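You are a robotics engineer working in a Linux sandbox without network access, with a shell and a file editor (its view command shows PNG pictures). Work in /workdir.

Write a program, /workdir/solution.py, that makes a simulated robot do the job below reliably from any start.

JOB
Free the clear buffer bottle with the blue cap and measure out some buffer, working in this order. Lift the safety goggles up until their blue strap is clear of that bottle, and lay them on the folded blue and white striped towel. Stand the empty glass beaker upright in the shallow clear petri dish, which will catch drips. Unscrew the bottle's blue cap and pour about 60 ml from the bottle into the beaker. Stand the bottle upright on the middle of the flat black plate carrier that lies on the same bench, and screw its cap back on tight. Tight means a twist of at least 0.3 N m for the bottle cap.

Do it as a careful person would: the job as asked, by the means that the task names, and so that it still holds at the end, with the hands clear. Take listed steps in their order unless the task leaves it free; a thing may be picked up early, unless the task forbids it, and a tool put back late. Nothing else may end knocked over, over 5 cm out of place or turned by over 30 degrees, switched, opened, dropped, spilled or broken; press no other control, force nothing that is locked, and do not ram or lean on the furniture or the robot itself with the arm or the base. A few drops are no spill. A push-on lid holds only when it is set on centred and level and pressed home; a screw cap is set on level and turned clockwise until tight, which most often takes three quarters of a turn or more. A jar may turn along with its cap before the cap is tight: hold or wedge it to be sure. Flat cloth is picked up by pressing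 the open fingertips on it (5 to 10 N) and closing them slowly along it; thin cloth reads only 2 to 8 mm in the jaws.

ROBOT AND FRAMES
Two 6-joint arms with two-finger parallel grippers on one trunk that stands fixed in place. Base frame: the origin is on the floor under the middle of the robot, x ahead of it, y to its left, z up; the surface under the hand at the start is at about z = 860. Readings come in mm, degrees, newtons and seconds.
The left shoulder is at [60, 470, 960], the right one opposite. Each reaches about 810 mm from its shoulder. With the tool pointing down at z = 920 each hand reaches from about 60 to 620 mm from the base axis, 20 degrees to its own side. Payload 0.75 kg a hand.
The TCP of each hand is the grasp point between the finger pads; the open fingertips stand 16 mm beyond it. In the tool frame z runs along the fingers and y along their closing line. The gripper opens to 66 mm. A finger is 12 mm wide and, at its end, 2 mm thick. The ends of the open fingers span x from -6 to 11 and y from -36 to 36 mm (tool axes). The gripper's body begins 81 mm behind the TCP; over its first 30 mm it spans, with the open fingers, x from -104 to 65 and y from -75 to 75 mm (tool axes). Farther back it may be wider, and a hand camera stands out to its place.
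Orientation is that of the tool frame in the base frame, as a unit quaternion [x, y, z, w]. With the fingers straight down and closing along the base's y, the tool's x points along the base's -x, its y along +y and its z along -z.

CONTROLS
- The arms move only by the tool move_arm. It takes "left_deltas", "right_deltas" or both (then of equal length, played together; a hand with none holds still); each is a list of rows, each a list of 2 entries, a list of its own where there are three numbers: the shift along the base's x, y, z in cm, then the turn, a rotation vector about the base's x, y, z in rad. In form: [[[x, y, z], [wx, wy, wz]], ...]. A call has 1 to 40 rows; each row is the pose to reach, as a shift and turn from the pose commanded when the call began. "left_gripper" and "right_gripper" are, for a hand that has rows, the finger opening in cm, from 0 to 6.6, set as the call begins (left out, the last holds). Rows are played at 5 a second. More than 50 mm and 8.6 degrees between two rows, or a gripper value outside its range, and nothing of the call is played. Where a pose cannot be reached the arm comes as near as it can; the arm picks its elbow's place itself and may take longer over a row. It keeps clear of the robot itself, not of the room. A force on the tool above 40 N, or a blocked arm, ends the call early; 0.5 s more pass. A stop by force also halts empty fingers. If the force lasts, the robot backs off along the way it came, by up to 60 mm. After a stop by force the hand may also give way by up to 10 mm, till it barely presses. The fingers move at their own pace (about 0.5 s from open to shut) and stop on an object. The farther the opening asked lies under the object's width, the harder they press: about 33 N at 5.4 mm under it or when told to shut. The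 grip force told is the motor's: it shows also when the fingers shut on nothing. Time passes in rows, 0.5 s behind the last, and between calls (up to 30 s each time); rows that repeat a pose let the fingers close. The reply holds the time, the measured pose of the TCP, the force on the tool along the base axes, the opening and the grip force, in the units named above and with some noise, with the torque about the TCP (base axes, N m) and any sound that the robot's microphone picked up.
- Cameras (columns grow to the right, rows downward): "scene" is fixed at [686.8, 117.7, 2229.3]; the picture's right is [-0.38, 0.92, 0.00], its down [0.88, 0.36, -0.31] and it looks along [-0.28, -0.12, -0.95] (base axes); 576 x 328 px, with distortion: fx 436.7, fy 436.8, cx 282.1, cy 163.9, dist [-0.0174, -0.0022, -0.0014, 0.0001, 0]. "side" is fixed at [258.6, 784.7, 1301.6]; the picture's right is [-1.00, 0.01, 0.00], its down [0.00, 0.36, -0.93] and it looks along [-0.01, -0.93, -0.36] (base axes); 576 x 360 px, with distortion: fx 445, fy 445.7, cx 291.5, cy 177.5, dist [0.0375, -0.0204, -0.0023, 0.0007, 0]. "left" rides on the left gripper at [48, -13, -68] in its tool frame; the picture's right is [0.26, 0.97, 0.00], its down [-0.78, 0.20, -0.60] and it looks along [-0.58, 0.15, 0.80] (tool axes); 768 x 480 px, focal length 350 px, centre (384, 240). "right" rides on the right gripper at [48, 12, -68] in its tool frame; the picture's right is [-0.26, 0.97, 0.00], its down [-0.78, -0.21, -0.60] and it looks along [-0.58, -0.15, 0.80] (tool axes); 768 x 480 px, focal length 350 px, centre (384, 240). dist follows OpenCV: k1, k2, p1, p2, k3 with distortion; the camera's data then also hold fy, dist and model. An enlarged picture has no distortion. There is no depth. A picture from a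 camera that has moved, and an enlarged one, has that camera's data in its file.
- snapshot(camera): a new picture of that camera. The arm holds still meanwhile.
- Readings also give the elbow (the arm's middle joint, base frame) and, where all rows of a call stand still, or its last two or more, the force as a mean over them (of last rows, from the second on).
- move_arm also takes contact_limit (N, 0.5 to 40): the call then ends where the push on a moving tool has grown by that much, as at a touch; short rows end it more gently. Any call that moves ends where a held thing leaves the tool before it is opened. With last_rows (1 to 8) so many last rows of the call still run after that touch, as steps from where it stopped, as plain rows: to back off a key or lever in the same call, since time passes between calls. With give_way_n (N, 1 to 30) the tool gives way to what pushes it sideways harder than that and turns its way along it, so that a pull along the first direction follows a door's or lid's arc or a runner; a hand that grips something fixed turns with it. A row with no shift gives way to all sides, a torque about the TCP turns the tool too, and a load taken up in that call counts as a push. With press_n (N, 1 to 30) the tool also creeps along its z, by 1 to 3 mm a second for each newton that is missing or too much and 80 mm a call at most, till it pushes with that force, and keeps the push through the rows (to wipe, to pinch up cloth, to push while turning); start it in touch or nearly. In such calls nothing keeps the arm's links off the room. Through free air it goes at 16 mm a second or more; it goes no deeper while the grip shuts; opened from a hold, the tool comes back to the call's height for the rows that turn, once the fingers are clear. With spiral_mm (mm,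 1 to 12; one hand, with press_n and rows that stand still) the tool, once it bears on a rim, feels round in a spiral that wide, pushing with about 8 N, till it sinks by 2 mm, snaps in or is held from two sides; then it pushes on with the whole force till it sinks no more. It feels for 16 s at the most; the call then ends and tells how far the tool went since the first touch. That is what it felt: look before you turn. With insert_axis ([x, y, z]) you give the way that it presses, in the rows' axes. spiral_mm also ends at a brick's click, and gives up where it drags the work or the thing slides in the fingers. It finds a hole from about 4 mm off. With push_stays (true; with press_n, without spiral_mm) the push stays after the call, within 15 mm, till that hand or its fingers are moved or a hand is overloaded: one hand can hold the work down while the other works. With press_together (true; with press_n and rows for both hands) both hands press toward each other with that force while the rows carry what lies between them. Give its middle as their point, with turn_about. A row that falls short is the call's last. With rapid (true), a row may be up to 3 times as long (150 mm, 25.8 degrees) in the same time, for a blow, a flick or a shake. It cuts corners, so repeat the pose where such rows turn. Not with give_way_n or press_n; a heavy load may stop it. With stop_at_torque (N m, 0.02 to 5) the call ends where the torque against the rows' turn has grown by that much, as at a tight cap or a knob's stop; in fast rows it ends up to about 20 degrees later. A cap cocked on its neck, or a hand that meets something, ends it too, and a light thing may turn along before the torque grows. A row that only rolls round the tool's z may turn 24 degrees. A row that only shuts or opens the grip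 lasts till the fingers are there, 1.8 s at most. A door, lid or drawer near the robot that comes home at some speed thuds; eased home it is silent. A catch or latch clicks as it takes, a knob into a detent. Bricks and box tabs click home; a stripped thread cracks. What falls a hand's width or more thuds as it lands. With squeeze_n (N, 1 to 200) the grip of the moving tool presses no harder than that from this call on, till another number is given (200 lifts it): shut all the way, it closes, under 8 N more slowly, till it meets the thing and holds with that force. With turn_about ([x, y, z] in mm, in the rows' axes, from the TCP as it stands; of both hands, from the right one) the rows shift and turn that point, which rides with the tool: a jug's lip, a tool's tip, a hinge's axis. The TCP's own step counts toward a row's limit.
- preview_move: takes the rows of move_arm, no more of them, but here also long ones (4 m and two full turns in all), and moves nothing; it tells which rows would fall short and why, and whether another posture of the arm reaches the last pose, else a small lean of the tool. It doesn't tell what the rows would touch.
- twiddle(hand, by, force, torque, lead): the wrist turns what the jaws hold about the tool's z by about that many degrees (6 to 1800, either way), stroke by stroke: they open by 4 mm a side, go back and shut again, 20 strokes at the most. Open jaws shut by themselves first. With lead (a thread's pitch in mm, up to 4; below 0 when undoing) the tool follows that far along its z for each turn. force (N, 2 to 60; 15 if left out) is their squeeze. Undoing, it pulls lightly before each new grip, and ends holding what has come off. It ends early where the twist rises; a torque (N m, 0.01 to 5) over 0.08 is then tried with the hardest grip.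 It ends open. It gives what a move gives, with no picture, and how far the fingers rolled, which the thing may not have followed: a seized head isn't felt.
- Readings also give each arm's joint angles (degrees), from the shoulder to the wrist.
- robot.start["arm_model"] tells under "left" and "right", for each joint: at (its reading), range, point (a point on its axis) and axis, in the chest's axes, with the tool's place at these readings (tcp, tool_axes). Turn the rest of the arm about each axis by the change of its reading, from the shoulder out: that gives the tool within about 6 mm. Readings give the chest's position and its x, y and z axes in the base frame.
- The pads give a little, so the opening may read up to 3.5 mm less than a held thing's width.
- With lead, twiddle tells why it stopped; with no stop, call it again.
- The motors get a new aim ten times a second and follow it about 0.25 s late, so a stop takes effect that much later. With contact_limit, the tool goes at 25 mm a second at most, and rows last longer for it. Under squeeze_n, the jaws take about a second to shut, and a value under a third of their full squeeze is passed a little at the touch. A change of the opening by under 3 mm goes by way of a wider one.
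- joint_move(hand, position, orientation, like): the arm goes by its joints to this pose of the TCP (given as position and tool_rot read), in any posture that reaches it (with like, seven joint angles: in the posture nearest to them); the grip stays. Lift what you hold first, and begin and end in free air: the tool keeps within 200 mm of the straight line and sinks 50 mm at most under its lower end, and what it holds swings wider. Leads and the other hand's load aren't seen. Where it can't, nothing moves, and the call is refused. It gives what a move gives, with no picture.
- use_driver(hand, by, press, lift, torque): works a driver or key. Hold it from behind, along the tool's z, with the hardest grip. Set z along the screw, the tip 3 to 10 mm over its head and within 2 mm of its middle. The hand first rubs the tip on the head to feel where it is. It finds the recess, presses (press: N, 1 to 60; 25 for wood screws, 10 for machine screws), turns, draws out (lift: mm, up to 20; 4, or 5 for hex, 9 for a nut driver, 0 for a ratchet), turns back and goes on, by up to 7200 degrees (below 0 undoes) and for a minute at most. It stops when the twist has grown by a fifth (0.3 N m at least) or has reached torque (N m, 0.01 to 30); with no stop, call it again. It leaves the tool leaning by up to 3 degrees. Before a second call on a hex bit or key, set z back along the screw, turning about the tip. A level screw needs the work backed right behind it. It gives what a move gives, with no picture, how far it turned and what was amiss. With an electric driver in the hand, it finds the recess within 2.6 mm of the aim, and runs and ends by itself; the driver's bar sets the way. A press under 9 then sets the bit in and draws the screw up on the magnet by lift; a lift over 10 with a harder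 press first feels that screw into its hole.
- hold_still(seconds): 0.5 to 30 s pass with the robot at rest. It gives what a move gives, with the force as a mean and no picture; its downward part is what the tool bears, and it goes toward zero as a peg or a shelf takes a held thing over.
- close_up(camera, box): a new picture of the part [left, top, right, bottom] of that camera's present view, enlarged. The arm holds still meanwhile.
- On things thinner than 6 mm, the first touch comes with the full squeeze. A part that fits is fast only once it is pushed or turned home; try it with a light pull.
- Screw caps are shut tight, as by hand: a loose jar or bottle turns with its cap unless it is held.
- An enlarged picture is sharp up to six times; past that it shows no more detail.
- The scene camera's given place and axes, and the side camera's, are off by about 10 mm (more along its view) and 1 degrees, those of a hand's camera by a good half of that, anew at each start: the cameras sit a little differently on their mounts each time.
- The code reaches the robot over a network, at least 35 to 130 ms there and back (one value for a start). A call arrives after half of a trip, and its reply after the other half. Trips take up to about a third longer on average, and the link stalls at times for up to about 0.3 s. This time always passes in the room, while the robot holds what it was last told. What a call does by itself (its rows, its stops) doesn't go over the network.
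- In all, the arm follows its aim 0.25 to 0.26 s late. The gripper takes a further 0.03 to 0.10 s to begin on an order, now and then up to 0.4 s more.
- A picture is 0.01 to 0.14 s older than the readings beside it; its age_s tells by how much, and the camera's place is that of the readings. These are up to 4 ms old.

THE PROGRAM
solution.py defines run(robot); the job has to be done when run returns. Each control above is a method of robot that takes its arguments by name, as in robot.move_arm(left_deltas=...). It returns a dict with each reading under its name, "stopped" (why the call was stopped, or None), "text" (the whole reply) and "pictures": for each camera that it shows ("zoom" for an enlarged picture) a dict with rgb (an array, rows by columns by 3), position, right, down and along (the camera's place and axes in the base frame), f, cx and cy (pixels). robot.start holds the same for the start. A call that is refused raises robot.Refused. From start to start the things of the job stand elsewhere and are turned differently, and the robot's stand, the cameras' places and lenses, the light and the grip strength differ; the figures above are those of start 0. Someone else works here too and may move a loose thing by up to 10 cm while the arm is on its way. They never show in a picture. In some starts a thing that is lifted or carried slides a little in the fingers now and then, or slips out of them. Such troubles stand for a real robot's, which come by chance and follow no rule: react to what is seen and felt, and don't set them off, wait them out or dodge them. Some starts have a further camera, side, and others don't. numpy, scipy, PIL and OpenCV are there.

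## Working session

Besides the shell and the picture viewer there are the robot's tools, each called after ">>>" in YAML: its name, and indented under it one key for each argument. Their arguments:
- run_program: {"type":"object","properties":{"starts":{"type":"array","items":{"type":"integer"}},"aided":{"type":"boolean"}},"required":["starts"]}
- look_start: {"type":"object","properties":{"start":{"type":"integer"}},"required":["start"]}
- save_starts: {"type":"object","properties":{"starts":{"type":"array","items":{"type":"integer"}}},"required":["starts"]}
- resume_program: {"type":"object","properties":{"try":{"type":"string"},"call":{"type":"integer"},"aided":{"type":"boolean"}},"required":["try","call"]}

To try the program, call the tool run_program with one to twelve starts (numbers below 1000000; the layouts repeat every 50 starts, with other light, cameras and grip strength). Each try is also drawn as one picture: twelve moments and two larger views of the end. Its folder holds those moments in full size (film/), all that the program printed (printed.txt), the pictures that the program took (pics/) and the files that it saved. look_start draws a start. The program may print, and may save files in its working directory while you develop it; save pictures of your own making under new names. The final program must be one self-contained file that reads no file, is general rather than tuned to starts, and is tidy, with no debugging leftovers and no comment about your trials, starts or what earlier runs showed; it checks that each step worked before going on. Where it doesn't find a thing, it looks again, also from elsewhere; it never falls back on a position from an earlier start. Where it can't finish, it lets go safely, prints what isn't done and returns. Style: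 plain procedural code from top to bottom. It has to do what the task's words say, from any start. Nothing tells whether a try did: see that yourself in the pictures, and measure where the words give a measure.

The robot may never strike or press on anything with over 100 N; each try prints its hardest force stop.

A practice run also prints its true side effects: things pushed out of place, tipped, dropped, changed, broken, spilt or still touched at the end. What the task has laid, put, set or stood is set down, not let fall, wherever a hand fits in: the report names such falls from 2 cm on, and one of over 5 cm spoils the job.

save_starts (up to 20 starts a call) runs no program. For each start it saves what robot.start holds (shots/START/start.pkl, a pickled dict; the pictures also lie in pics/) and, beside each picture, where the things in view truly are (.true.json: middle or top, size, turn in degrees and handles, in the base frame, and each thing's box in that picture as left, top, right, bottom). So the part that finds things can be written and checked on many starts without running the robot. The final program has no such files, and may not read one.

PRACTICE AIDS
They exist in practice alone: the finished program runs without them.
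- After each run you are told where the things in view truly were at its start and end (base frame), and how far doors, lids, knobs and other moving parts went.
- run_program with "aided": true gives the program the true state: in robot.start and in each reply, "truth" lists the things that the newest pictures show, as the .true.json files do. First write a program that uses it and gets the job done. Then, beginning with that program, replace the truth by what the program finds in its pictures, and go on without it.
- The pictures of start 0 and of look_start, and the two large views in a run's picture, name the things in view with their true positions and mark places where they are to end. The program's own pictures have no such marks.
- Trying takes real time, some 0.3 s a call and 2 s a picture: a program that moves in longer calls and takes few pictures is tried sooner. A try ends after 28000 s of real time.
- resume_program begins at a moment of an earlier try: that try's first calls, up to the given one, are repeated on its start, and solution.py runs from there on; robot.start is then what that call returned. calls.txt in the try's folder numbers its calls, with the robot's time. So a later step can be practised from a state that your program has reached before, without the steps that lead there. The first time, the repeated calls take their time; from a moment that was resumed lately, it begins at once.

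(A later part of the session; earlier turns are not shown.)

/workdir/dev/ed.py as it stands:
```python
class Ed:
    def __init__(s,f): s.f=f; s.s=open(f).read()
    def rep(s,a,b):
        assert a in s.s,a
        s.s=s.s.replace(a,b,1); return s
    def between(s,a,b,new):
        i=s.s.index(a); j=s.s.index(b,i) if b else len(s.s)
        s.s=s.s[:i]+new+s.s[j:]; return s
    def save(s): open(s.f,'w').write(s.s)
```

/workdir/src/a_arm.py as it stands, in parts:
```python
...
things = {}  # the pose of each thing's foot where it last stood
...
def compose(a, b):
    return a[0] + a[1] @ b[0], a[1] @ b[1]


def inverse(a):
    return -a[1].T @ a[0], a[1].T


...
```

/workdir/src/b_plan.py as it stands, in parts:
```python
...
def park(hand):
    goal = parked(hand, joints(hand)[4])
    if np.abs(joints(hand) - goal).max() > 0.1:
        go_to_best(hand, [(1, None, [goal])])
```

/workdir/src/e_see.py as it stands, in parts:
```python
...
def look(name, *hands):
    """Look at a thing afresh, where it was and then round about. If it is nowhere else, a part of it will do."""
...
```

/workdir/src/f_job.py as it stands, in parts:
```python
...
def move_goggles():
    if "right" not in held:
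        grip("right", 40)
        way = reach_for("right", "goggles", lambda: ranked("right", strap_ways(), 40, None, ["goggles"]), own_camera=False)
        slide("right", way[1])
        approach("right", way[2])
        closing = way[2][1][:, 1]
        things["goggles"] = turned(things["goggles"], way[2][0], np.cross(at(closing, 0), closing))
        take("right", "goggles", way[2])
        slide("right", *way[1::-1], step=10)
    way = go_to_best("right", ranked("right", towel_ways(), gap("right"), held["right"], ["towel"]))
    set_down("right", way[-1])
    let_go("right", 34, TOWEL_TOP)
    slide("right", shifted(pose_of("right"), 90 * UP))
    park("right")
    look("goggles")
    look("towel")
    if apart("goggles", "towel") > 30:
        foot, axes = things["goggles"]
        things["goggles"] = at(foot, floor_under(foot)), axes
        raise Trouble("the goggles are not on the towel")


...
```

>>> run_program:
  starts: [54,67,109,70,77,50,56,63,64,69]
  aided: true

```text
start 54: the program ran to its end; ended at 786 s after 391 calls; force stops 0; side effects: none; picture: runs/045_start54/film.png
truly, at the start (base frame, mm): safety goggles middle [465.0, 50.0, 897.0], turned -90.0 degrees; blotting towel top [422.0, -187.0, 876.0], turned -13.0 degrees; lab beaker middle [401.0, 260.0, 907.0], turned -168.0 degrees; petri dish top [533.0, 255.0, 864.0], turned 10.0 degrees; buffer bottle middle [475.0, 50.0, 934.0], turned -90.0 degrees; bench carrier top [628.0, -216.0, 884.0], turned -109.0 degrees; bottle cap middle [475.0, 50.0, 1003.0], turned -90.0 degrees; blotting towel middle [422.0, -187.0, 868.0], turned -13.0 degrees; petri dish middle [533.0, 255.0, 867.0], turned 10.0 degrees
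truly, at the end (base frame, mm): safety goggles middle [427.0, -184.0, 913.0], turned -101.0 degrees; blotting towel top [422.0, -187.0, 876.0], turned -13.0 degrees; lab beaker middle [536.0, 256.0, 911.0], turned -158.0 degrees; petri dish top [534.0, 255.0, 864.0], turned 11.0 degrees; buffer bottle middle [647.0, -216.0, 958.0], turned -59.0 degrees; bench carrier top [622.0, -197.0, 884.0], turned -106.0 degrees
truly, parts that move: bench plate reader open key slides from 0 (shut) to 3 (open) mm: -0 at the start, -0 to -0 on the way, -0 at the end; bench plate reader read key slides from 0 (shut) to 3 (open) mm: -0 at the start, -0 to -0 on the way, -0 at the end; bench plate reader tray slides from 0 (shut) to 190 (open) mm: 0 at the start, 0 to 0 on the way, 0 at the end; barcode scan key slides from 0 (shut) to 3 (open) mm: -0 at the start, -0 to -0 on the way, -0 at the end; dispenser wash key slides from 0 (shut) to 3 (open) mm: -0 at the start, -0 to -0 on the way, -0 at the end; dispenser fill key slides from 0 (shut) to 3 (open) mm: -0 at the start, -0 to -0 on the way, -0 at the end; incubator door turns from 0 (shut) to 115 (open) degrees: 0 at the start, 0 to 0 on the way, 0 at the end
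The beaker holds about 60 ml.

start 67: the program ran to its end; ended at 784 s after 412 calls; force stops 0; side effects: none; picture: runs/045_start67/film.png
truly, at the start (base frame, mm): safety goggles middle [365.0, 0.0, 897.0], turned -90.0 degrees; blotting towel top [287.0, -191.0, 876.0], turned 9.0 degrees; lab beaker middle [259.0, 258.0, 907.0], turned 166.0 degrees; petri dish top [408.0, 209.0, 864.0], turned 7.0 degrees; buffer bottle middle [375.0, 0.0, 934.0], turned -90.0 degrees; bench carrier top [563.0, -108.0, 884.0], turned -65.0 degrees; bottle cap middle [375.0, 0.0, 1003.0], turned -90.0 degrees; petri dish middle [408.0, 209.0, 867.0], turned 7.0 degrees; blotting towel middle [287.0, -191.0, 868.0], turned 9.0 degrees; bench plate reader open key middle [671.0, -328.0, 1042.0], slid to -0.0 (shut 0.0, open 3.0); teaching block middle [550.0, -660.0, 877.0], turned -82.0 degrees; plate lid middle [570.0, 120.0, 872.0], turned -6.0 degrees; microplate middle [570.0, 120.0, 867.0], turned -6.0 degrees
truly, at the end (base frame, mm): safety goggles middle [282.0, -185.0, 914.0], turned -75.0 degrees; blotting towel top [287.0, -191.0, 876.0], turned 9.0 degrees; lab beaker middle [413.0, 210.0, 911.0], turned 177.0 degrees; petri dish top [408.0, 209.0, 864.0], turned 7.0 degrees; buffer bottle middle [547.0, -85.0, 958.0], turned -101.0 degrees; bench carrier top [545.0, -88.0, 884.0], turned -65.0 degrees
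truly, parts that move: bench plate reader open key slides from 0 (shut) to 3 (open) mm: -0 at the start, -0 to -0 on the way, -0 at the end; barcode scan key slides from 0 (shut) to 3 (open) mm: -0 at the start, -0 to -0 on the way, -0 at the end; dispenser wash key slides from 0 (shut) to 3 (open) mm: -0 at the start, -0 to -0 on the way, -0 at the end; dispenser fill key slides from 0 (shut) to 3 (open) mm: -0 at the start, -0 to -0 on the way, -0 at the end; bench plate reader read key slides from 0 (shut) to 3 (open) mm: -0 at the start, -0 to -0 on the way, -0 at the end; bench plate reader tray slides from 0 (shut) to 190 (open) mm: 0 at the start, 0 to 0 on the way, 0 at the end; incubator door turns from 0 (shut) to 115 (open) degrees: 0 at the start, 0 to 0 on the way, 0 at the end
pour_buffer: the bottle has slid in the fingers
pour_buffer: the bottle has slid in the fingers
The beaker holds about 63 ml.

start 109: the program ran to its end; ended at 712 s after 351 calls; force stops 0; side effects: none; picture: runs/045_start109/film.png
truly, at the start (base frame, mm): safety goggles middle [415.0, 0.0, 897.0], turned -90.0 degrees; blotting towel top [375.0, -200.0, 876.0], turned -90.0 degrees; lab beaker middle [324.0, 280.0, 907.0], turned -136.0 degrees; petri dish top [477.0, 162.0, 864.0], turned 45.0 degrees; buffer bottle middle [425.0, 0.0, 934.0], turned -90.0 degrees; bench carrier top [553.0, -239.0, 884.0], turned -3.0 degrees; bottle cap middle [425.0, 0.0, 1003.0], turned -90.0 degrees; blotting towel middle [375.0, -200.0, 868.0], turned -90.0 degrees; petri dish middle [477.0, 162.0, 867.0], turned 45.0 degrees; plate carrier middle [553.0, -234.0, 875.0], turned -3.0 degrees; plate lid middle [620.0, 120.0, 872.0], turned -6.0 degrees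; microplate middle [620.0, 120.0, 867.0], turned -6.0 degrees; plate nest middle [620.0, 310.0, 872.0], turned -90.0 degrees
truly, at the end (base frame, mm): safety goggles middle [376.0, -186.0, 914.0], turned -109.0 degrees; blotting towel top [375.0, -200.0, 876.0], turned -90.0 degrees; lab beaker middle [484.0, 162.0, 911.0], turned -135.0 degrees; petri dish top [478.0, 162.0, 864.0], turned 46.0 degrees; buffer bottle middle [549.0, -227.0, 958.0], turned -80.0 degrees; bench carrier top [551.0, -227.0, 884.0], turned -2.0 degrees
truly, parts that move: barcode scan key slides from 0 (shut) to 3 (open) mm: -0 at the start, -0 to -0 on the way, -0 at the end; dispenser wash key slides from 0 (shut) to 3 (open) mm: -0 at the start, -0 to -0 on the way, -0 at the end; bench plate reader open key slides from 0 (shut) to 3 (open) mm: -0 at the start, -0 to -0 on the way, -0 at the end; dispenser fill key slides from 0 (shut) to 3 (open) mm: -0 at the start, -0 to -0 on the way, -0 at the end; bench plate reader read key slides from 0 (shut) to 3 (open) mm: -0 at the start, -0 to -0 on the way, -0 at the end; bench plate reader tray slides from 0 (shut) to 190 (open) mm: 0 at the start, 0 to 0 on the way, 0 at the end; incubator door turns from 0 (shut) to 115 (open) degrees: 0 at the start, 0 to 0 on the way, 0 at the end
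The beaker holds about 59 ml.

start 70: the program ran to its end; ended at 773 s after 381 calls; force stops 0; side effects: none; picture: runs/045_start70/film.png
truly, at the start (base frame, mm): safety goggles middle [415.0, 50.0, 897.0], turned -90.0 degrees; blotting towel top [366.0, -236.0, 876.0], turned -174.0 degrees; lab beaker middle [400.0, 357.0, 907.0], turned 81.0 degrees; petri dish top [443.0, 209.0, 864.0], turned -130.0 degrees; buffer bottle middle [425.0, 50.0, 934.0], turned -90.0 degrees; bench carrier top [616.0, -125.0, 884.0], turned -123.0 degrees; bottle cap middle [425.0, 50.0, 1003.0], turned -90.0 degrees; petri dish middle [443.0, 209.0, 867.0], turned -130.0 degrees; blotting towel middle [366.0, -236.0, 868.0], turned -174.0 degrees; plate lid middle [620.0, 170.0, 872.0], turned -6.0 degrees; teaching block middle [600.0, -610.0, 877.0], turned -82.0 degrees; microplate middle [620.0, 170.0, 867.0], turned -6.0 degrees
truly, at the end (base frame, mm): safety goggles middle [364.0, -232.0, 914.0], turned -69.0 degrees; blotting towel top [366.0, -236.0, 876.0], turned -174.0 degrees; lab beaker middle [444.0, 207.0, 911.0], turned 71.0 degrees; petri dish top [443.0, 209.0, 864.0], turned -131.0 degrees; buffer bottle middle [608.0, -109.0, 958.0], turned -110.0 degrees; bench carrier top [606.0, -111.0, 884.0], turned -123.0 degrees
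truly, parts that move: barcode scan key slides from 0 (shut) to 3 (open) mm: -0 at the start, -0 to -0 on the way, -0 at the end; bench plate reader open key slides from 0 (shut) to 3 (open) mm: -0 at the start, -0 to -0 on the way, -0 at the end; bench plate reader read key slides from 0 (shut) to 3 (open) mm: -0 at the start, -0 to -0 on the way, -0 at the end; dispenser wash key slides from 0 (shut) to 3 (open) mm: -0 at the start, -0 to -0 on the way, -0 at the end; bench plate reader tray slides from 0 (shut) to 190 (open) mm: 0 at the start, 0 to 0 on the way, 0 at the end; incubator door turns from 0 (shut) to 115 (open) degrees: 0 at the start, 0 to 0 on the way, 0 at the end; dispenser fill key slides from 0 (shut) to 3 (open) mm: -0 at the start, -0 to -0 on the way, -0 at the end
The beaker holds about 63 ml.

start 77: the program ran to its end; ended at 730 s after 362 calls; force stops 0; side effects: none; picture: runs/045_start77/film.png
truly, at the start (base frame, mm): safety goggles middle [365.0, 100.0, 897.0], turned -90.0 degrees; blotting towel top [322.0, -241.0, 876.0], turned -162.0 degrees; lab beaker middle [299.0, 345.0, 907.0], turned 60.0 degrees; petri dish top [422.0, 357.0, 864.0], turned -74.0 degrees; buffer bottle middle [375.0, 100.0, 934.0], turned -90.0 degrees; bench carrier top [555.0, -161.0, 884.0], turned 143.0 degrees; bottle cap middle [375.0, 100.0, 1003.0], turned -90.0 degrees; petri dish middle [422.0, 357.0, 867.0], turned -74.0 degrees; blotting towel middle [322.0, -241.0, 868.0], turned -162.0 degrees; teaching block middle [550.0, -560.0, 877.0], turned -82.0 degrees; plate lid middle [570.0, 220.0, 872.0], turned -6.0 degrees; microplate middle [570.0, 220.0, 867.0], turned -6.0 degrees; incubator door middle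 [728.0, -477.0, 1034.0], turned to 0.0 degrees (shut 0.0, open 115.0)
truly, at the end (base frame, mm): safety goggles middle [321.0, -232.0, 913.0], turned -77.0 degrees; blotting towel top [322.0, -241.0, 876.0], turned -162.0 degrees; lab beaker middle [423.0, 354.0, 911.0], turned 75.0 degrees; petri dish top [422.0, 357.0, 864.0], turned -74.0 degrees; buffer bottle middle [555.0, -149.0, 958.0], turned -104.0 degrees; bench carrier top [551.0, -153.0, 884.0], turned 142.0 degrees
truly, parts that move: incubator door turns from 0 (shut) to 115 (open) degrees: 0 at the start, 0 to 0 on the way, 0 at the end; barcode scan key slides from 0 (shut) to 3 (open) mm: -0 at the start, -0 to -0 on the way, -0 at the end; bench plate reader open key slides from 0 (shut) to 3 (open) mm: -0 at the start, -0 to -0 on the way, -0 at the end; bench plate reader read key slides from 0 (shut) to 3 (open) mm: -0 at the start, -0 to -0 on the way, -0 at the end; bench plate reader tray slides from 0 (shut) to 190 (open) mm: 0 at the start, 0 to 0 on the way, 0 at the end; incubator power switch turns from -22 (shut) to 22 (open) degrees: 22 at the start, 22 to 22 on the way, 22 at the end; dispenser wash key slides from 0 (shut) to 3 (open) mm: -0 at the start, -0 to -0 on the way, -0 at the end; dispenser fill key slides from 0 (shut) to 3 (open) mm: -0 at the start, -0 to -0 on the way, -0 at the end
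The beaker holds about 63 ml.

start 50: the program ran to its end; ended at 702 s after 346 calls; force stops 0; side effects: none; picture: runs/045_start50/film.png
truly, at the start (base frame, mm): safety goggles middle [365.0, 50.0, 897.0], turned -90.0 degrees; blotting towel top [278.0, -210.0, 876.0], turned 66.0 degrees; lab beaker middle [293.0, 311.0, 907.0], turned 79.0 degrees; petri dish top [403.0, 197.0, 864.0], turned 78.0 degrees; buffer bottle middle [375.0, 50.0, 934.0], turned -90.0 degrees; bench carrier top [569.0, -106.0, 884.0], turned -94.0 degrees; bottle cap middle [375.0, 50.0, 1003.0], turned -90.0 degrees; petri dish middle [403.0, 197.0, 867.0], turned 78.0 degrees; plate lid middle [570.0, 170.0, 872.0], turned -6.0 degrees; blotting towel middle [278.0, -210.0, 868.0], turned 66.0 degrees; microplate middle [570.0, 170.0, 867.0], turned -6.0 degrees; teaching block middle [550.0, -610.0, 877.0], turned -82.0 degrees; plate nest middle [570.0, 360.0, 872.0], turned -90.0 degrees; bench plate reader open key middle [671.0, -278.0, 1042.0], slid to -0.0 (shut 0.0, open 3.0); incubator door middle [728.0, -527.0, 1034.0], turned to 0.0 degrees (shut 0.0, open 115.0)
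truly, at the end (base frame, mm): safety goggles middle [278.0, -191.0, 914.0], turned -81.0 degrees; blotting towel top [278.0, -210.0, 876.0], turned 66.0 degrees; lab beaker middle [402.0, 194.0, 911.0], turned 78.0 degrees; petri dish top [403.0, 197.0, 864.0], turned 78.0 degrees; buffer bottle middle [549.0, -100.0, 958.0], turned -132.0 degrees; bench carrier top [550.0, -97.0, 884.0], turned -94.0 degrees
truly, parts that move: bench plate reader open key slides from 0 (shut) to 3 (open) mm: -0 at the start, -0 to -0 on the way, -0 at the end; incubator door turns from 0 (shut) to 115 (open) degrees: 0 at the start, 0 to 0 on the way, 0 at the end; barcode scan key slides from 0 (shut) to 3 (open) mm: -0 at the start, -0 to -0 on the way, -0 at the end; dispenser wash key slides from 0 (shut) to 3 (open) mm: -0 at the start, -0 to -0 on the way, -0 at the end; bench plate reader read key slides from 0 (shut) to 3 (open) mm: -0 at the start, -0 to -0 on the way, -0 at the end; bench plate reader tray slides from 0 (shut) to 190 (open) mm: 0 at the start, 0 to 0 on the way, 0 at the end; dispenser fill key slides from 0 (shut) to 3 (open) mm: -0 at the start, -0 to -0 on the way, -0 at the end; incubator heat key slides from 0 (shut) to 3 (open) mm: -0 at the start, -0 to -0 on the way, -0 at the end
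The beaker holds about 63 ml.

start 56: the program ran to its end; ended at 728 s after 370 calls; force stops 0; side effects: none; picture: runs/045_start56/film.png
truly, at the start (base frame, mm): safety goggles middle [365.0, 50.0, 897.0], turned -90.0 degrees; blotting towel top [282.0, -201.0, 876.0], turned -76.0 degrees; lab beaker middle [323.0, 333.0, 907.0], turned 80.0 degrees; petri dish top [407.0, 211.0, 864.0], turned 55.0 degrees; buffer bottle middle [375.0, 50.0, 934.0], turned -90.0 degrees; bench carrier top [582.0, -52.0, 884.0], turned 122.0 degrees; bottle cap middle [375.0, 50.0, 1003.0], turned -90.0 degrees; petri dish middle [407.0, 211.0, 867.0], turned 55.0 degrees; blotting towel middle [282.0, -201.0, 868.0], turned -76.0 degrees; teaching block middle [550.0, -610.0, 877.0], turned -82.0 degrees; plate lid middle [570.0, 170.0, 872.0], turned -6.0 degrees; microplate middle [570.0, 170.0, 867.0], turned -6.0 degrees; bench plate reader open key middle [671.0, -278.0, 1042.0], slid to -0.0 (shut 0.0, open 3.0); plate nest middle [570.0, 360.0, 872.0], turned -90.0 degrees; incubator door middle [728.0, -527.0, 1034.0], turned to 0.0 degrees (shut 0.0, open 115.0)
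truly, at the end (base frame, mm): safety goggles middle [280.0, -193.0, 914.0], turned -67.0 degrees; blotting towel top [282.0, -201.0, 876.0], turned -76.0 degrees; lab beaker middle [405.0, 208.0, 911.0], turned 71.0 degrees; petri dish top [407.0, 211.0, 864.0], turned 55.0 degrees; buffer bottle middle [577.0, -56.0, 958.0], turned -110.0 degrees; bench carrier top [576.0, -57.0, 884.0], turned 122.0 degrees
truly, parts that move: bench plate reader open key slides from 0 (shut) to 3 (open) mm: -0 at the start, -0 to -0 on the way, -0 at the end; incubator door turns from 0 (shut) to 115 (open) degrees: 0 at the start, 0 to 0 on the way, 0 at the end; barcode scan key slides from 0 (shut) to 3 (open) mm: -0 at the start, -0 to -0 on the way, -0 at the end; dispenser wash key slides from 0 (shut) to 3 (open) mm: -0 at the start, -0 to -0 on the way, -0 at the end; bench plate reader read key slides from 0 (shut) to 3 (open) mm: -0 at the start, -0 to -0 on the way, -0 at the end; bench plate reader tray slides from 0 (shut) to 190 (open) mm: 0 at the start, 0 to 0 on the way, 0 at the end; dispenser fill key slides from 0 (shut) to 3 (open) mm: -0 at the start, -0 to -0 on the way, -0 at the end
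The beaker holds about 58 ml.

start 63: the program ran to its end; ended at 707 s after 342 calls; force stops 0; side effects: none; picture: runs/045_start63/film.png
truly, at the start (base frame, mm): safety goggles middle [415.0, 50.0, 897.0], turned -90.0 degrees; blotting towel top [333.0, -186.0, 876.0], turned 145.0 degrees; lab beaker middle [311.0, 289.0, 907.0], turned 98.0 degrees; petri dish top [461.0, 241.0, 864.0], turned -103.0 degrees; buffer bottle middle [425.0, 50.0, 934.0], turned -90.0 degrees; bench carrier top [597.0, -203.0, 884.0], turned -66.0 degrees; bottle cap middle [425.0, 50.0, 1003.0], turned -90.0 degrees; petri dish middle [461.0, 241.0, 867.0], turned -103.0 degrees; blotting towel middle [333.0, -186.0, 868.0], turned 145.0 degrees; plate lid middle [620.0, 170.0, 872.0], turned -6.0 degrees; teaching block middle [600.0, -610.0, 877.0], turned -82.0 degrees; microplate middle [620.0, 170.0, 867.0], turned -6.0 degrees
truly, at the end (base frame, mm): safety goggles middle [331.0, -180.0, 914.0], turned -96.0 degrees; blotting towel top [333.0, -186.0, 876.0], turned 145.0 degrees; lab beaker middle [462.0, 239.0, 911.0], turned 107.0 degrees; petri dish top [461.0, 241.0, 864.0], turned -103.0 degrees; buffer bottle middle [591.0, -184.0, 958.0], turned -102.0 degrees; bench carrier top [594.0, -182.0, 884.0], turned -64.0 degrees
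truly, parts that move: barcode scan key slides from 0 (shut) to 3 (open) mm: -0 at the start, -0 to -0 on the way, -0 at the end; bench plate reader open key slides from 0 (shut) to 3 (open) mm: -0 at the start, -0 to -0 on the way, -0 at the end; bench plate reader read key slides from 0 (shut) to 3 (open) mm: -0 at the start, -0 to -0 on the way, -0 at the end; dispenser wash key slides from 0 (shut) to 3 (open) mm: -0 at the start, -0 to -0 on the way, -0 at the end; bench plate reader tray slides from 0 (shut) to 190 (open) mm: 0 at the start, 0 to 0 on the way, 0 at the end; incubator door turns from 0 (shut) to 115 (open) degrees: 0 at the start, 0 to 0 on the way, 0 at the end; dispenser fill key slides from 0 (shut) to 3 (open) mm: -0 at the start, -0 to -0 on the way, -0 at the end
The beaker holds about 58 ml.

start 64: the program ran to its end; ended at 818 s after 435 calls; force stops 0; side effects: buffer tipped; picture: runs/045_start64/film.png
truly, at the start (base frame, mm): safety goggles middle [365.0, 0.0, 897.0], turned -90.0 degrees; blotting towel top [302.0, -199.0, 876.0], turned -12.0 degrees; lab beaker middle [248.0, 211.0, 907.0], turned -8.0 degrees; petri dish top [384.0, 286.0, 864.0], turned -80.0 degrees; buffer bottle middle [375.0, 0.0, 934.0], turned -90.0 degrees; bench carrier top [530.0, -221.0, 884.0], turned 57.0 degrees; bottle cap middle [375.0, 0.0, 1003.0], turned -90.0 degrees; blotting towel middle [302.0, -199.0, 868.0], turned -12.0 degrees; petri dish middle [384.0, 286.0, 867.0], turned -80.0 degrees; plate carrier middle [526.0, -218.0, 875.0], turned 57.0 degrees; plate lid middle [570.0, 120.0, 872.0], turned -6.0 degrees; microplate middle [570.0, 120.0, 867.0], turned -6.0 degrees
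truly, at the end (base frame, mm): safety goggles middle [302.0, -194.0, 914.0], turned -90.0 degrees; blotting towel top [302.0, -199.0, 876.0], turned -12.0 degrees; lab beaker middle [383.0, 286.0, 911.0], turned 16.0 degrees; petri dish top [384.0, 286.0, 864.0], turned -80.0 degrees; buffer bottle middle [438.0, -421.0, 893.0], turned -130.0 degrees; bench carrier top [532.0, -202.0, 884.0], turned 65.0 degrees
truly, parts that move: barcode scan key slides from 0 (shut) to 3 (open) mm: -0 at the start, -0 to -0 on the way, -0 at the end; dispenser wash key slides from 0 (shut) to 3 (open) mm: -0 at the start, -0 to -0 on the way, -0 at the end; dispenser fill key slides from 0 (shut) to 3 (open) mm: -0 at the start, -0 to -0 on the way, -0 at the end; bench plate reader open key slides from 0 (shut) to 3 (open) mm: -0 at the start, -0 to -0 on the way, -0 at the end; bench plate reader read key slides from 0 (shut) to 3 (open) mm: -0 at the start, -0 to -0 on the way, -0 at the end; bench plate reader tray slides from 0 (shut) to 190 (open) mm: 0 at the start, 0 to 0 on the way, 0 at the end; incubator door turns from 0 (shut) to 115 (open) degrees: 0 at the start, 0 to 0 on the way, 0 at the end
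make_room: it found no way there; nothing moved
The beaker holds about 58 ml.
return_carrier: the bottle is not to be seen
return_carrier: the bottle is not to be seen

start 69: the program ran to its end; ended at 716 s after 358 calls; force stops 0; side effects: none; picture: runs/045_start69/film.png
truly, at the start (base frame, mm): safety goggles middle [365.0, 50.0, 897.0], turned -90.0 degrees; blotting towel top [323.0, -230.0, 876.0], turned 2.0 degrees; lab beaker middle [282.0, 295.0, 907.0], turned 141.0 degrees; petri dish top [410.0, 216.0, 864.0], turned -95.0 degrees; buffer bottle middle [375.0, 50.0, 934.0], turned -90.0 degrees; bench carrier top [535.0, -173.0, 884.0], turned -147.0 degrees; bottle cap middle [375.0, 50.0, 1003.0], turned -90.0 degrees; petri dish middle [410.0, 216.0, 867.0], turned -95.0 degrees; blotting towel middle [323.0, -230.0, 868.0], turned 2.0 degrees; teaching block middle [550.0, -610.0, 877.0], turned -82.0 degrees; plate lid middle [570.0, 170.0, 872.0], turned -6.0 degrees; microplate middle [570.0, 170.0, 867.0], turned -6.0 degrees; plate nest middle [570.0, 360.0, 872.0], turned -90.0 degrees; bench plate reader open key middle [671.0, -278.0, 1042.0], slid to -0.0 (shut 0.0, open 3.0); incubator door middle [728.0, -527.0, 1034.0], turned to 0.0 degrees (shut 0.0, open 115.0)
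truly, at the end (base frame, mm): safety goggles middle [326.0, -224.0, 913.0], turned -80.0 degrees; blotting towel top [323.0, -230.0, 876.0], turned 2.0 degrees; lab beaker middle [412.0, 213.0, 911.0], turned 149.0 degrees; petri dish top [410.0, 216.0, 864.0], turned -95.0 degrees; buffer bottle middle [535.0, -158.0, 958.0], turned -104.0 degrees; bench carrier top [531.0, -158.0, 884.0], turned -147.0 degrees
truly, parts that move: bench plate reader open key slides from 0 (shut) to 3 (open) mm: -0 at the start, -0 to -0 on the way, -0 at the end; incubator door turns from 0 (shut) to 115 (open) degrees: 0 at the start, 0 to 0 on the way, 0 at the end; barcode scan key slides from 0 (shut) to 3 (open) mm: -0 at the start, -0 to -0 on the way, -0 at the end; dispenser wash key slides from 0 (shut) to 3 (open) mm: -0 at the start, -0 to -0 on the way, -0 at the end; bench plate reader read key slides from 0 (shut) to 3 (open) mm: -0 at the start, -0 to -0 on the way, -0 at the end; bench plate reader tray slides from 0 (shut) to 190 (open) mm: 0 at the start, 0 to 0 on the way, 0 at the end; dispenser fill key slides from 0 (shut) to 3 (open) mm: -0 at the start, -0 to -0 on the way, -0 at the end
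The beaker holds about 62 ml.
```

```bash
cd /workdir; grep -a -v -E "^\[[0-9]+\] (level|dip|cal|stroke|  on neck|  in neck|over neck|screw|cpu|base)" runs/045_start64/debug.txt | cut -c1-230 | sed -n '1,200p' | awk 'NR>20' | tail -110
```

```text
  File "solution.py", line 1973, in call
    return _call2(control,**a)
  File "solution.py", line 1924, in call
    r=_call(control,**a); now['last']={k:v for k,v in r.items() if k!='pictures'}
  File "solution.py", line 192, in call
    reply = getattr(now["robot"], control)(**arguments)
    return self._answer()
           ~~~~~~~~~~~~^^
Refused: it found no way there; nothing moved

[206] locate bottle 0.9 [379.19  -0.61 860.  ] 0.0 ['scene'] true ([376.0, 0.0, 934.0], -91.0, 0)
[206] locate goggles 0.8 [ 304.75 -193.48  876.  ] 359.0 ['scene'] true ([302.0, -194.0, 914.0], -90.0, 0)
[206] locate towel 0.68 [ 307.96 -197.32  860.  ] -12.200468063354494 ['scene'] true None
[206] locate dish 0.79 [388.28 285.87 860.  ] 0.0 ['scene'] true None
[206] locate carrier 0.9 [ 533.2  -221.39  860.  ] 147.0 ['scene'] true ([530.0, -221.0, 884.0], 57.0, None)
[206] locate beaker 0.87 [387.4  287.04 864.  ] 0.0 ['scene'] true ([383.0, 286.0, 911.0], 16.0, 0)
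[206] locate bottle 0.82 [379.01  -0.78 860.  ] 0.0 ['scene', 'scene', 'scene'] true ([376.0, 0.0, 934.0], -91.0, 0)
[206] locate carrier 0.84 [ 533.16 -221.07  860.  ] 147.0 ['scene', 'scene', 'scene'] true ([530.0, -221.0, 884.0], 57.0, None)
[206] places [0. 0. 0.] [-12. 120.   0.] 49.464319484931444
[238] locate bottle 0.9 [379.19  -0.62 860.  ] 0.0 ['scene'] true ([376.0, 0.0, 934.0], -91.0, 0)
[246] take bottle 59.6 [-0.4 -0.2  1.3 -0.1  0.  -0.2] true-model [-3.8 -0.1 -0. ] tilt true 0 model 0.0
[259] locate carrier 0.91 [ 533.28 -221.36  860.  ] 147.0 ['scene'] true ([530.0, -221.0, 884.0], 57.0, None)
[270] pressed [ 0.6 -1.   0.6 -0.1 -0.2 -0.6] [-17.1, -10.2, 22.3] ([531.0, -220.0, 884.0], 57.0, None) 34 30 [-21.02  12.47  41.86] 6 66 0.0
[272]   leg [ 1.5  1.6  0.7  0.1 -0.2 -0.5] [-15.3, -13.0, 21.8] ([534.0, -197.0, 884.0], 57.0, None)
[274]   leg [ 1.1 -1.1  0.5  0.2 -0.7 -0.7] [-14.0, -17.0, 22.4] ([536.0, -179.0, 884.0], 57.0, None)
[275]   leg [ 1.6  1.   0.6  0.1 -0.5 -0.6] [-12.3, -16.1, 22.5] ([536.0, -158.0, 884.0], 57.0, None)
[277]   leg [ 2.4 -0.1  0.6  0.2 -0.6 -0.3] [-11.4, -17.8, 22.2] ([534.0, -139.0, 884.0], 57.0, None)
[279]   leg [ 2.3 -1.1  1.1  0.1 -0.6 -0.2] [-9.0, -17.2, 21.1] ([529.0, -120.0, 884.0], 57.0, None)
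[280]   leg [ 2.3 -0.9  1.   0.3 -0.7 -0. ] [-10.6, -19.5, 21.8] ([523.0, -101.0, 884.0], 57.0, None)
[292] locate carrier 0.91 [ 526.09 -101.29  860.  ] 147.0 ['scene'] true ([523.0, -101.0, 884.0], 57.0, None)
[292] MARK make_room call 164
[294] sight bottle 0.96 [-0.82 -0.91  0.  ] [379.17  -1.07 860.  ] ([376.0, 0.0, 934.0], -92.0, 0)
[354] pull [-0.03  0.03  8.85] [-2.7, -0.5, -8.6] cap-b [ 1.  0. 82.] 299 tilt 0 2 b [376.0, 0.0, 934.0] -92
[356] pull [ 1.48 -0.35 21.24] [1.6, 3.5, -5.9] cap-b [ 2.  0. 94.] 299 tilt 0 2 b [376.0, 0.0, 934.0] -92
[358] cap true-model [-3.6  2.2  0.6] tilt true 1 model 0.9
[369] MARK open_bottle call 198
[369] locate beaker 0.88 [387.37 286.92 864.  ] 0.0 ['scene'] true ([383.0, 286.0, 911.0], 16.0, 0)
[379] pour (-49.08480302976437, -1) true-model [-3.6  2.   1. ] tilt true 0 model 0.2
[385] lip true-model [-4.1  1.2  1.7] tilt true 60 model 60.3
[385] collar [-0.23  1.33 -0.41] 0.71932673
[403] watch [-122.64 -111.57   78.1 ] -267.1903282953138
[518] SLID bottle [ 2. -3.  0.] tilt off 0 z 977.0 gap 59.4
[518] MARK pour_buffer call 262
[526] locate carrier 0.86 [ 526.1 -101.3  860. ] 147.0 ['scene'] true ([523.0, -101.0, 884.0], 57.0, None)
[533] over [-3.1 -0.2  0.7  0.2  0.  -0. ] true-model [-3.   1.5  1.3] tilt true 0 model 0.2
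[534] down [-0.1 -1.1 -1.3  0.1  0.5 -0.4] true-model [-3.1  1.4  1.2] tilt true 1 model 0.5
[538] sight collar 0.86 [-0.32  1.1   0.  ] [ 525.12 -101.19  884.  ] ([522.0, -101.0, 958.0], -99.0, 0)
[540] take bottle 59.0 [ 2.4 -1.1  4.4  0.3  1.2 -0. ] true-model [-3.5  0.5  0. ] tilt true 0 model 0.0
[541] sight collar 0.86 [-0.59 -0.35  0.  ] [ 526.13 -101.03  884.  ] ([523.0, -100.0, 958.0], -99.0, 0)
[541] MARK stand_bottle call 277
[542] sight collar 0.87 [-0.06  0.02  0.  ] [ 526.44 -101.04  884.  ] ([523.0, -100.0, 958.0], -99.0, 0)
[542] cap in hand 0.82 [-0.5 -0.4 -0.8] 0 true-model [-2.3  0.5  0. ] tilt true 48 model 48.2
[554] cap in hand 0.81 [ 0.4  0.4 -0.8] 1 true-model [-2.7  3.2 -1. ] tilt true 2 model 2.5
[556] sight cap 0.88 [0.82 3.   0.  ] [ 530.3  -100.02 1033.67] ([527.0, -100.0, 1041.0], 172.0, 1)
[562] sight cap 0.89 [-0.65 -0.29  0.  ] [ 525.65 -102.94 1041.41] ([523.0, -103.0, 1049.0], 172.0, 1)
[664] STOP move_arm stopped in row 12 (right hand): the torque grew by the amount asked; the commanded pose is now the measured one
[672] STOP move_arm stopped in row 4 (right hand): the torque grew by the amount asked; the commanded pose is now the measured one
[681] MARK close_bottle call 341
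[682] sight bottle 0.96 [ 0.16 -1.16  0.  ] [ 520.26 -106.99  884.  ] ([519.0, -105.0, 959.0], -101.0, 2)
[686] over [ 0.3  0.   7.3 -0.3 -0.6 -0.1] true-model [-0.5  2.3  0.9] tilt true 2 model 0.7
[687] down [-1.8 -0.4  0.4 -0.1 -0.1  0.1] true-model [-1.3  1.8  0.6] tilt true 2 model 0.2
[692] sight bottle 0.97 [1.92 1.34 0.  ] [ 526.31 -100.61  884.  ] ([523.0, -100.0, 958.0], -101.0, 0)
[696] take bottle 59.3 [-3.4  0.2 -2.5  0.2  0.5  0. ] true-model [-3.6  0.9 -0. ] tilt true 0 model 0.0
[697] sight bottle 0.97 [-0.86  0.44  0.  ] [ 522.7  -101.63  884.  ] ([520.0, -101.0, 958.0], -101.0, 0)
[713] locate bottle 0.91 [ 523.67 -101.64  884.  ] 0.0 ['scene'] true ([521.0, -101.0, 958.0], -101.0, 0)
[713] MARK leave_bottle call 362
[727] locate carrier 0.88 [ 526.09 -101.36  860.  ] 147.0 ['scene'] true ([523.0, -101.0, 884.0], 57.0, None)
[738] pressed [ 0.6 -1.8  1.   0.   0.1 -0.4] [-11.7, -15.8, 25.9] ([523.0, -101.0, 884.0], 57.0, None) -17 40 [-41.71  25.75  41.4 ] 6 66 0.0
[739]   leg [-3.6  2.7  1.   0.5  0.4  0.4] [6.2, 18.8, 21.3] ([525.0, -112.0, 884.0], 59.0, None)
[741]   leg [-3.   3.4  1.3  0.8  0.6  0.3] [3.3, 15.0, 18.7] ([529.0, -128.0, 884.0], 60.0, None)
[743]   leg [-3.4  2.8  1.1  0.7  0.7  0.5] [4.0, 13.6, 17.8] ([531.0, -144.0, 884.0], 63.0, None)
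[745]   leg [-4.1  3.8  0.8  0.7  0.5  0.7] [8.7, 20.1, 19.8] ([530.0, -159.0, 884.0], 65.0, None)
[747]   leg [-3.5  3.4  1.   0.7  0.3  0.4] [9.1, 18.4, 19.8] ([527.0, -175.0, 884.0], 68.0, None)
[748]   leg [-2.7  2.7  0.9  0.5  0.6  0.3] [8.3, 16.6, 18.2] ([523.0, -191.0, 884.0], 73.0, None)
[758] NOTE heard thud
[758] locate bottle 0.01 [ 547.16 -228.15  884.  ] 0.0 ['scene'] true ([438.0, -421.0, 893.0], -130.0, 90)
[758] locate bottle 0.16 [ 425.97 -161.47  884.  ] 0.0 ['scene'] true ([438.0, -421.0, 893.0], -130.0, 90)
[758] retry return_carrier the bottle is not to be seen 
[765] locate bottle 0.01 [ 545.58 -224.75  884.  ] 0.0 ['scene'] true ([438.0, -421.0, 893.0], -130.0, 90)
[765] locate bottle 0.16 [ 425.83 -161.82  884.  ] 0.0 ['scene'] true ([438.0, -421.0, 893.0], -130.0, 90)
[765] locate goggles 0.8 [ 304.73 -193.5   876.  ] 359.0 ['scene'] true ([302.0, -194.0, 914.0], -90.0, 0)
[765] locate towel 0.68 [ 307.96 -197.32  860.  ] -12.200468063354494 ['scene'] true None
[765] locate dish 0.68 [390.73 284.74 860.  ] 0.0 ['scene'] true None
[765] locate carrier 0.13 [535.46 -84.61 860.  ] -3.0 ['scene'] true ([524.0, -192.0, 884.0], 73.0, None)
[765] locate carrier 0.82 [ 526.56 -192.11  860.  ] 163.0 ['scene'] true ([524.0, -192.0, 884.0], 73.0, None)
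[765] locate beaker 0.77 [399.11 279.49 864.  ] 0.0 ['scene'] true ([383.0, 286.0, 911.0], 16.0, 0)
[765] locate beaker 0.74 [398.18 279.41 864.  ] 0.0 ['scene'] true ([383.0, 286.0, 911.0], 16.0, 0)
[780] locate carrier 0.9 [ 526.58 -192.71  860.  ] 163.0 ['scene'] true ([524.0, -192.0, 884.0], 73.0, None)
[790] pressed [-1.   0.7  0.8  0.3  0.5 -0.1] [-13.9, -9.6, 22.2] ([524.0, -192.0, 884.0], 73.0, None) -10 30 [-52.69  15.98  41.86] 6 66 -16.0
[792]   leg [-0.5  1.6  0.5  0.3  0.3  0.7] [-16.1, -6.9, 22.8] ([525.0, -193.0, 884.0], 72.0, None)
[793]   leg [0.8 2.1 0.3 0.  0.3 0.9] [-16.0, -11.9, 22.6] ([527.0, -194.0, 884.0], 71.0, None)
[794]   leg [-0.1  3.   0.4 -0.   0.3  0.7] [-15.1, -11.7, 22.3] ([528.0, -196.0, 884.0], 69.0, None)
[795]   leg [ 0.7  2.9  0.6 -0.1  0.3  0.9] [-14.5, -8.4, 23.2] ([530.0, -198.0, 884.0], 68.0, None)
[796]   leg [ 0.8  1.9  0.6  0.4 -0.1  0.7] [-13.0, -4.7, 24.1] ([531.0, -201.0, 884.0], 66.0, None)
[797]   leg [ 0.6  2.9  0.7 -0.   0.3  0.7] [-18.2, -10.4, 22.1] ([532.0, -202.0, 884.0], 65.0, None)
[809] locate bottle 0.02 [ 531.44 -240.32  884.  ] 0.0 ['scene'] true ([438.0, -421.0, 893.0], -130.0, 90)
[809] locate bottle 0.16 [ 425.87 -162.01  884.  ] 0.0 ['scene'] true ([438.0, -421.0, 893.0], -130.0, 90)
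[809] retry return_carrier the bottle is not to be seen 
[815] locate bottle 0.02 [ 532.06 -240.79  884.  ] 0.0 ['scene'] true ([438.0, -421.0, 893.0], -130.0, 90)
[815] locate bottle 0.16 [ 426.09 -161.13  884.  ] 0.0 ['scene'] true ([438.0, -421.0, 893.0], -130.0, 90)
[815] locate goggles 0.8 [ 304.72 -193.48  876.  ] 359.0 ['scene'] true ([302.0, -194.0, 914.0], -90.0, 0)
[815] locate towel 0.67 [ 307.96 -197.32  860.  ] -12.200468063354494 ['scene'] true None
[815] locate dish 0.67 [390.88 284.91 860.  ] 0.0 ['scene'] true None
[815] locate carrier 0.9 [ 535.08 -202.15  860.  ] 155.0 ['scene'] true ([532.0, -202.0, 884.0], 65.0, None)
[815] locate beaker 0.77 [399.12 279.48 864.  ] 0.0 ['scene'] true ([383.0, 286.0, 911.0], 16.0, 0)
[815] locate beaker 0.74 [398.21 279.41 864.  ] 0.0 ['scene'] true ([383.0, 286.0, 911.0], 16.0, 0)
[815] MARK return_carrier call 435
```

View /workdir/runs/045_start64/film.png

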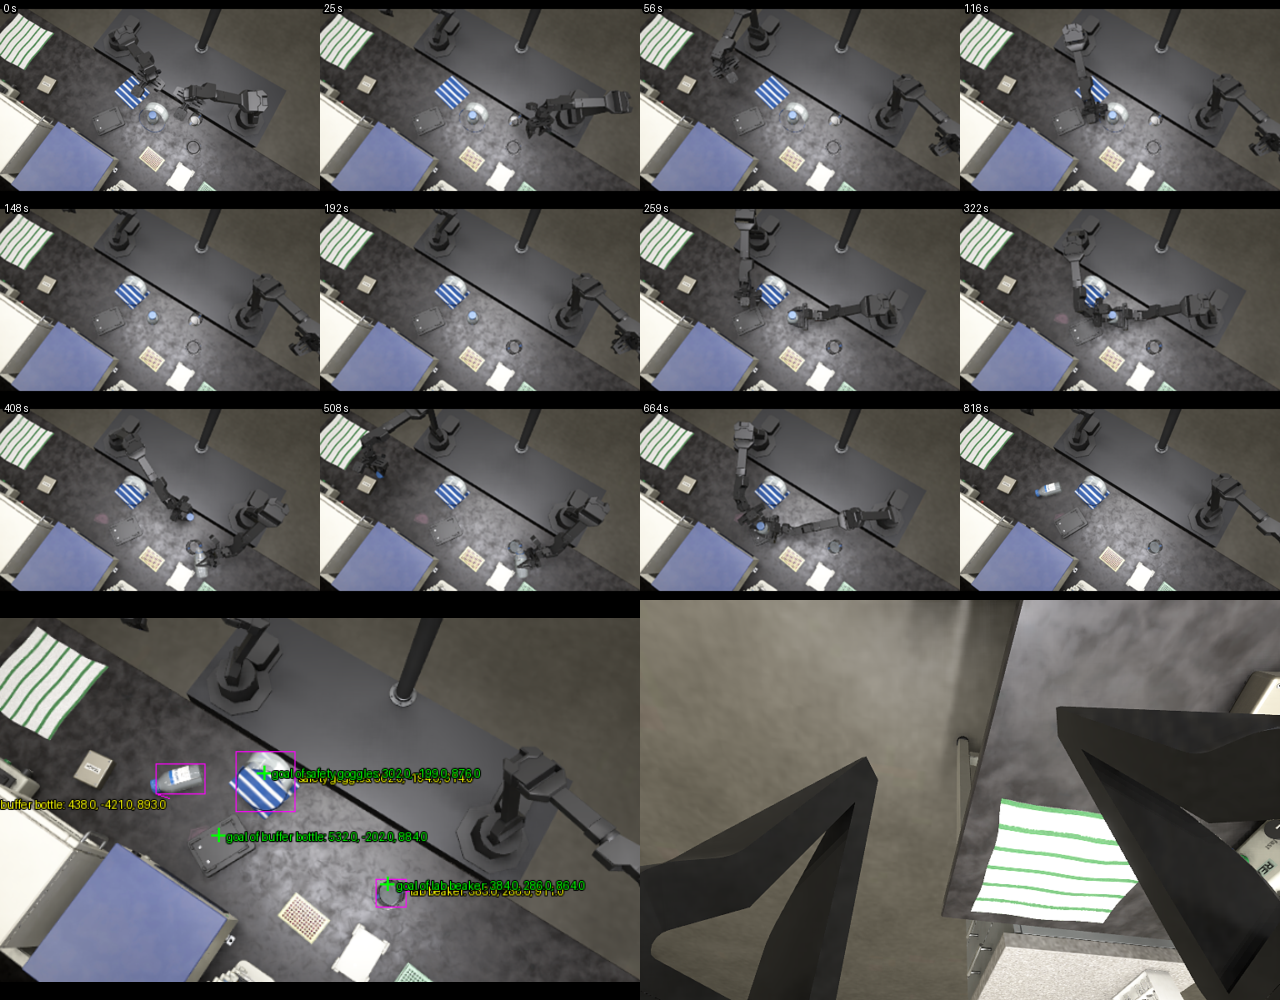

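```bash
cd /workdir && python3 - <<'E'
import sys; sys.path.insert(0,'dev')
from ed import Ed
e=Ed('src/f_job.py')
e.rep('''        park("right")
        for name in ("bottle", "carrier")[not loaded:]:
            things[name] = compose(compose(way[-2], inverse(way[2])), things[name])
            look(name)
''','''        drawn = ("carrier", "bottle") if loaded else ("carrier",)
        things.update({name: compose(compose(way[-2], inverse(way[2])), things[name]) for name in drawn})
        park("right")
        for name in drawn:
            look(name)
''')
e.save()
E
grep -a -B12 -A3 "retry make_room" runs/045_start64/debug.txt | cut -c1-200; sed -n '/joint_move/p' runs/045_start64/calls.txt | tail -5 | cut -c1-300; grep -a -h -E "retry|SLID|NOTE|MISS|placed|end " runs/045_start{54,67,109,70,77,50,56,63,69}/debug.txt | cut -c1-220
```

```text
[162] take beaker 2.1 [-1.9  0.8 -0.5  0.1  0.2 -0. ] true-model [-4.9 -0.1 -0.5] tilt true 0 model 0.0
[166] locate dish 0.87 [388.05 284.85 860.  ] 0.0 ['left', 'scene'] true ([384.0, 286.0, 867.0], -80.0, 0)
[172] over [-0.2  0.2  2.6 -0.1 -0.3  0. ] true-model [-4.   1.  -0.1] tilt true 1 model 0.3
[174] down [-0.2  0.7 -0.3  0.2  0.   0.3] true-model [-5.   0.4 -0.1] tilt true 0 model 0.2
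[178] locate beaker 0.74 [388.54 287.25 864.  ] 0.0 ['left', 'scene'] true ([383.0, 286.0, 911.0], 16.0, 0)
[182] locate dish 0.79 [388.3  285.86 860.  ] 0.0 ['scene'] true None
[182] placed 1.4093596818029406 [('lab beaker', [383.0, 286.0, 911.0], 16.0, 0, [864.0, 959.0])]
[182] cpu 1.8
[182] MARK move_beaker call 103
[182] locate bottle 0.82 [379.01  -0.77 860.  ] 0.0 ['scene', 'scene', 'scene'] true ([376.0, 0.0, 934.0], -91.0, 0)
[182] locate carrier 0.84 [ 533.16 -221.07  860.  ] 147.0 ['scene', 'scene', 'scene'] true ([530.0, -221.0, 884.0], 57.0, None)
[182] places [0. 0. 0.] [-12. 120.   0.] 49.46457719597647
[199] retry make_room it found no way there; nothing moved ^^
  File "solution.py", line 1988, in call
    r=_call3(control,**a)
  File "solution.py", line 1973, in call
42 49.4 s joint_move
45 52.9 s joint_move
48 55.7 s joint_move
51 59.1 s joint_move
131 228.0 s joint_move
[131] SLID goggles [2. 3. 2.] tilt off -1 z 1171.0 gap 4.3
[186] placed 3.4171469159849632 [('lab beaker', [536.0, 256.0, 911.0], -158.0, 0, [864.0, 959.0])]
[784] end 31.54709500216045 ([647.0, -216.0, 958.0], -59.0, 0) ([622.0, -197.0, 884.0], -106.0, None)
[183] placed 3.059103774233296 [('lab beaker', [413.0, 210.0, 911.0], 177.0, 0, [864.0, 959.0])]
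[351] SLID bottle [26.  0.  3.] tilt off 0 z 934.0 gap 59.1
[395] retry pour_buffer the bottle has slid in the fingers 
[404] SLID bottle [28.  0.  5.] tilt off -1 z 934.0 gap 60.7
[447] retry pour_buffer the bottle has slid in the fingers 
[182] placed 3.3357740850843167 [('lab beaker', [484.0, 162.0, 911.0], -135.0, 0, [864.0, 959.0])]
[712] end 2.321329669367777 ([549.0, -227.0, 958.0], -80.0, 0) ([551.0, -227.0, 884.0], -2.0, None)
[190] placed 1.828337841940824 [('lab beaker', [444.0, 207.0, 911.0], 71.0, 0, [864.0, 959.0])]
[389] SLID cap [ 7. -8. -4.] tilt off 0 z 1143.0 gap 40.5
[420] SLID cap [ 1. 11. -0.] tilt off 0 z 1038.0 gap 40.5
[523] SLID cap [ 5. -6. -3.] tilt off 0 z 1113.0 gap 40.5
[538] SLID bottle [-1. -2.  3.] tilt off 0 z 1036.0 gap 58.6
[569] SLID cap [-1. 11.  1.] tilt off 0 z 1069.0 gap 40.5
[773] end 2.606415640440611 ([608.0, -109.0, 958.0], -110.0, 0) ([606.0, -111.0, 884.0], -123.0, None)
[182] placed 2.5496525829827528 [('lab beaker', [423.0, 354.0, 911.0], 75.0, 0, [864.0, 959.0])]
[368] SLID cap [-7.  7.  2.] tilt off 0 z 1141.0 gap 40.6
[400] SLID cap [-2. -9.  3.] tilt off 0 z 1079.0 gap 40.5
[550] SLID cap [  1. -10.   2.] tilt off -1 z 1062.0 gap 40.4
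[730] end 5.323632770218599 ([555.0, -149.0, 958.0], -104.0, 0) ([551.0, -153.0, 884.0], 142.0, None)
[139] SLID goggles [-4. -1. -5.] tilt off 12 z 924.0 gap 3.9
[190] placed 3.0793796116248155 [('lab beaker', [402.0, 194.0, 911.0], 78.0, 0, [864.0, 959.0])]
[372] SLID cap [-8.  4.  3.] tilt off -5 z 1147.0 gap 39.8
[384] SLID bottle [ 0. -2.  3.] tilt off 0 z 1086.0 gap 60.0
[403] SLID cap [ 3. -8. -1.] tilt off -4 z 1026.0 gap 39.7
[495] SLID cap [-6.  5.  3.] tilt off -9 z 1114.0 gap 39.7
[539] SLID cap [ 3. -8. -0.] tilt off 0 z 1070.0 gap 39.7
[660] SLID bottle [ 0. -1. -4.] tilt off 2 z 959.0 gap 57.8
[184] placed 2.1207881498913803 [('lab beaker', [405.0, 208.0, 911.0], 71.0, 0, [864.0, 959.0])]
[358] SLID cap [ 8. -7. -4.] tilt off -1 z 1144.0 gap 40.3
[388] SLID cap [ 0. 12. -1.] tilt off 0 z 1043.0 gap 40.3
[488] SLID cap [ 8. -6. -3.] tilt off 0 z 1112.0 gap 40.3
[497] SLID bottle [ 3. -3.  0.] tilt off 0 z 979.0 gap 59.0
[531] SLID cap [-0. 12. -1.] tilt off 1 z 1076.0 gap 40.1
[728] end 1.8329544148981598 ([577.0, -56.0, 958.0], -110.0, 0) ([576.0, -57.0, 884.0], 122.0, None)
[132] SLID goggles [1. 4. 2.] tilt off -3 z 1175.0 gap 4.3
[187] placed 3.1330927936358073 [('lab beaker', [462.0, 239.0, 911.0], 107.0, 0, [864.0, 959.0])]
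[391] SLID cap [ 4.  7. -4.] tilt off 0 z 1052.0 gap 40.3
[528] SLID cap [ 3.  7. -5.] tilt off 0 z 1068.0 gap 40.3
[705] end 2.4390711293289056 ([591.0, -184.0, 958.0], -102.0, 0) ([594.0, -182.0, 884.0], -64.0, None)
[124] SLID goggles [1. 5. 0.] tilt off -10 z 1172.0 gap 3.9
[133] SLID goggles [-4. -1. -2.] tilt off 8 z 918.0 gap 4.2
[178] placed 5.074852257377953 [('lab beaker', [412.0, 213.0, 911.0], 149.0, 0, [864.0, 959.0])]
[415] SLID bottle [ 1. -1. -3.] tilt off -1 z 995.0 gap 57.9
[420] SLID bottle [ 3.  0. -6.] tilt off -2 z 996.0 gap 56.6
[526] SLID cap [ 2.  8. -2.] tilt off 0 z 1056.0 gap 40.1
[716] end 3.655450369944401 ([535.0, -158.0, 958.0], -104.0, 0) ([531.0, -158.0, 884.0], -147.0, None)
```

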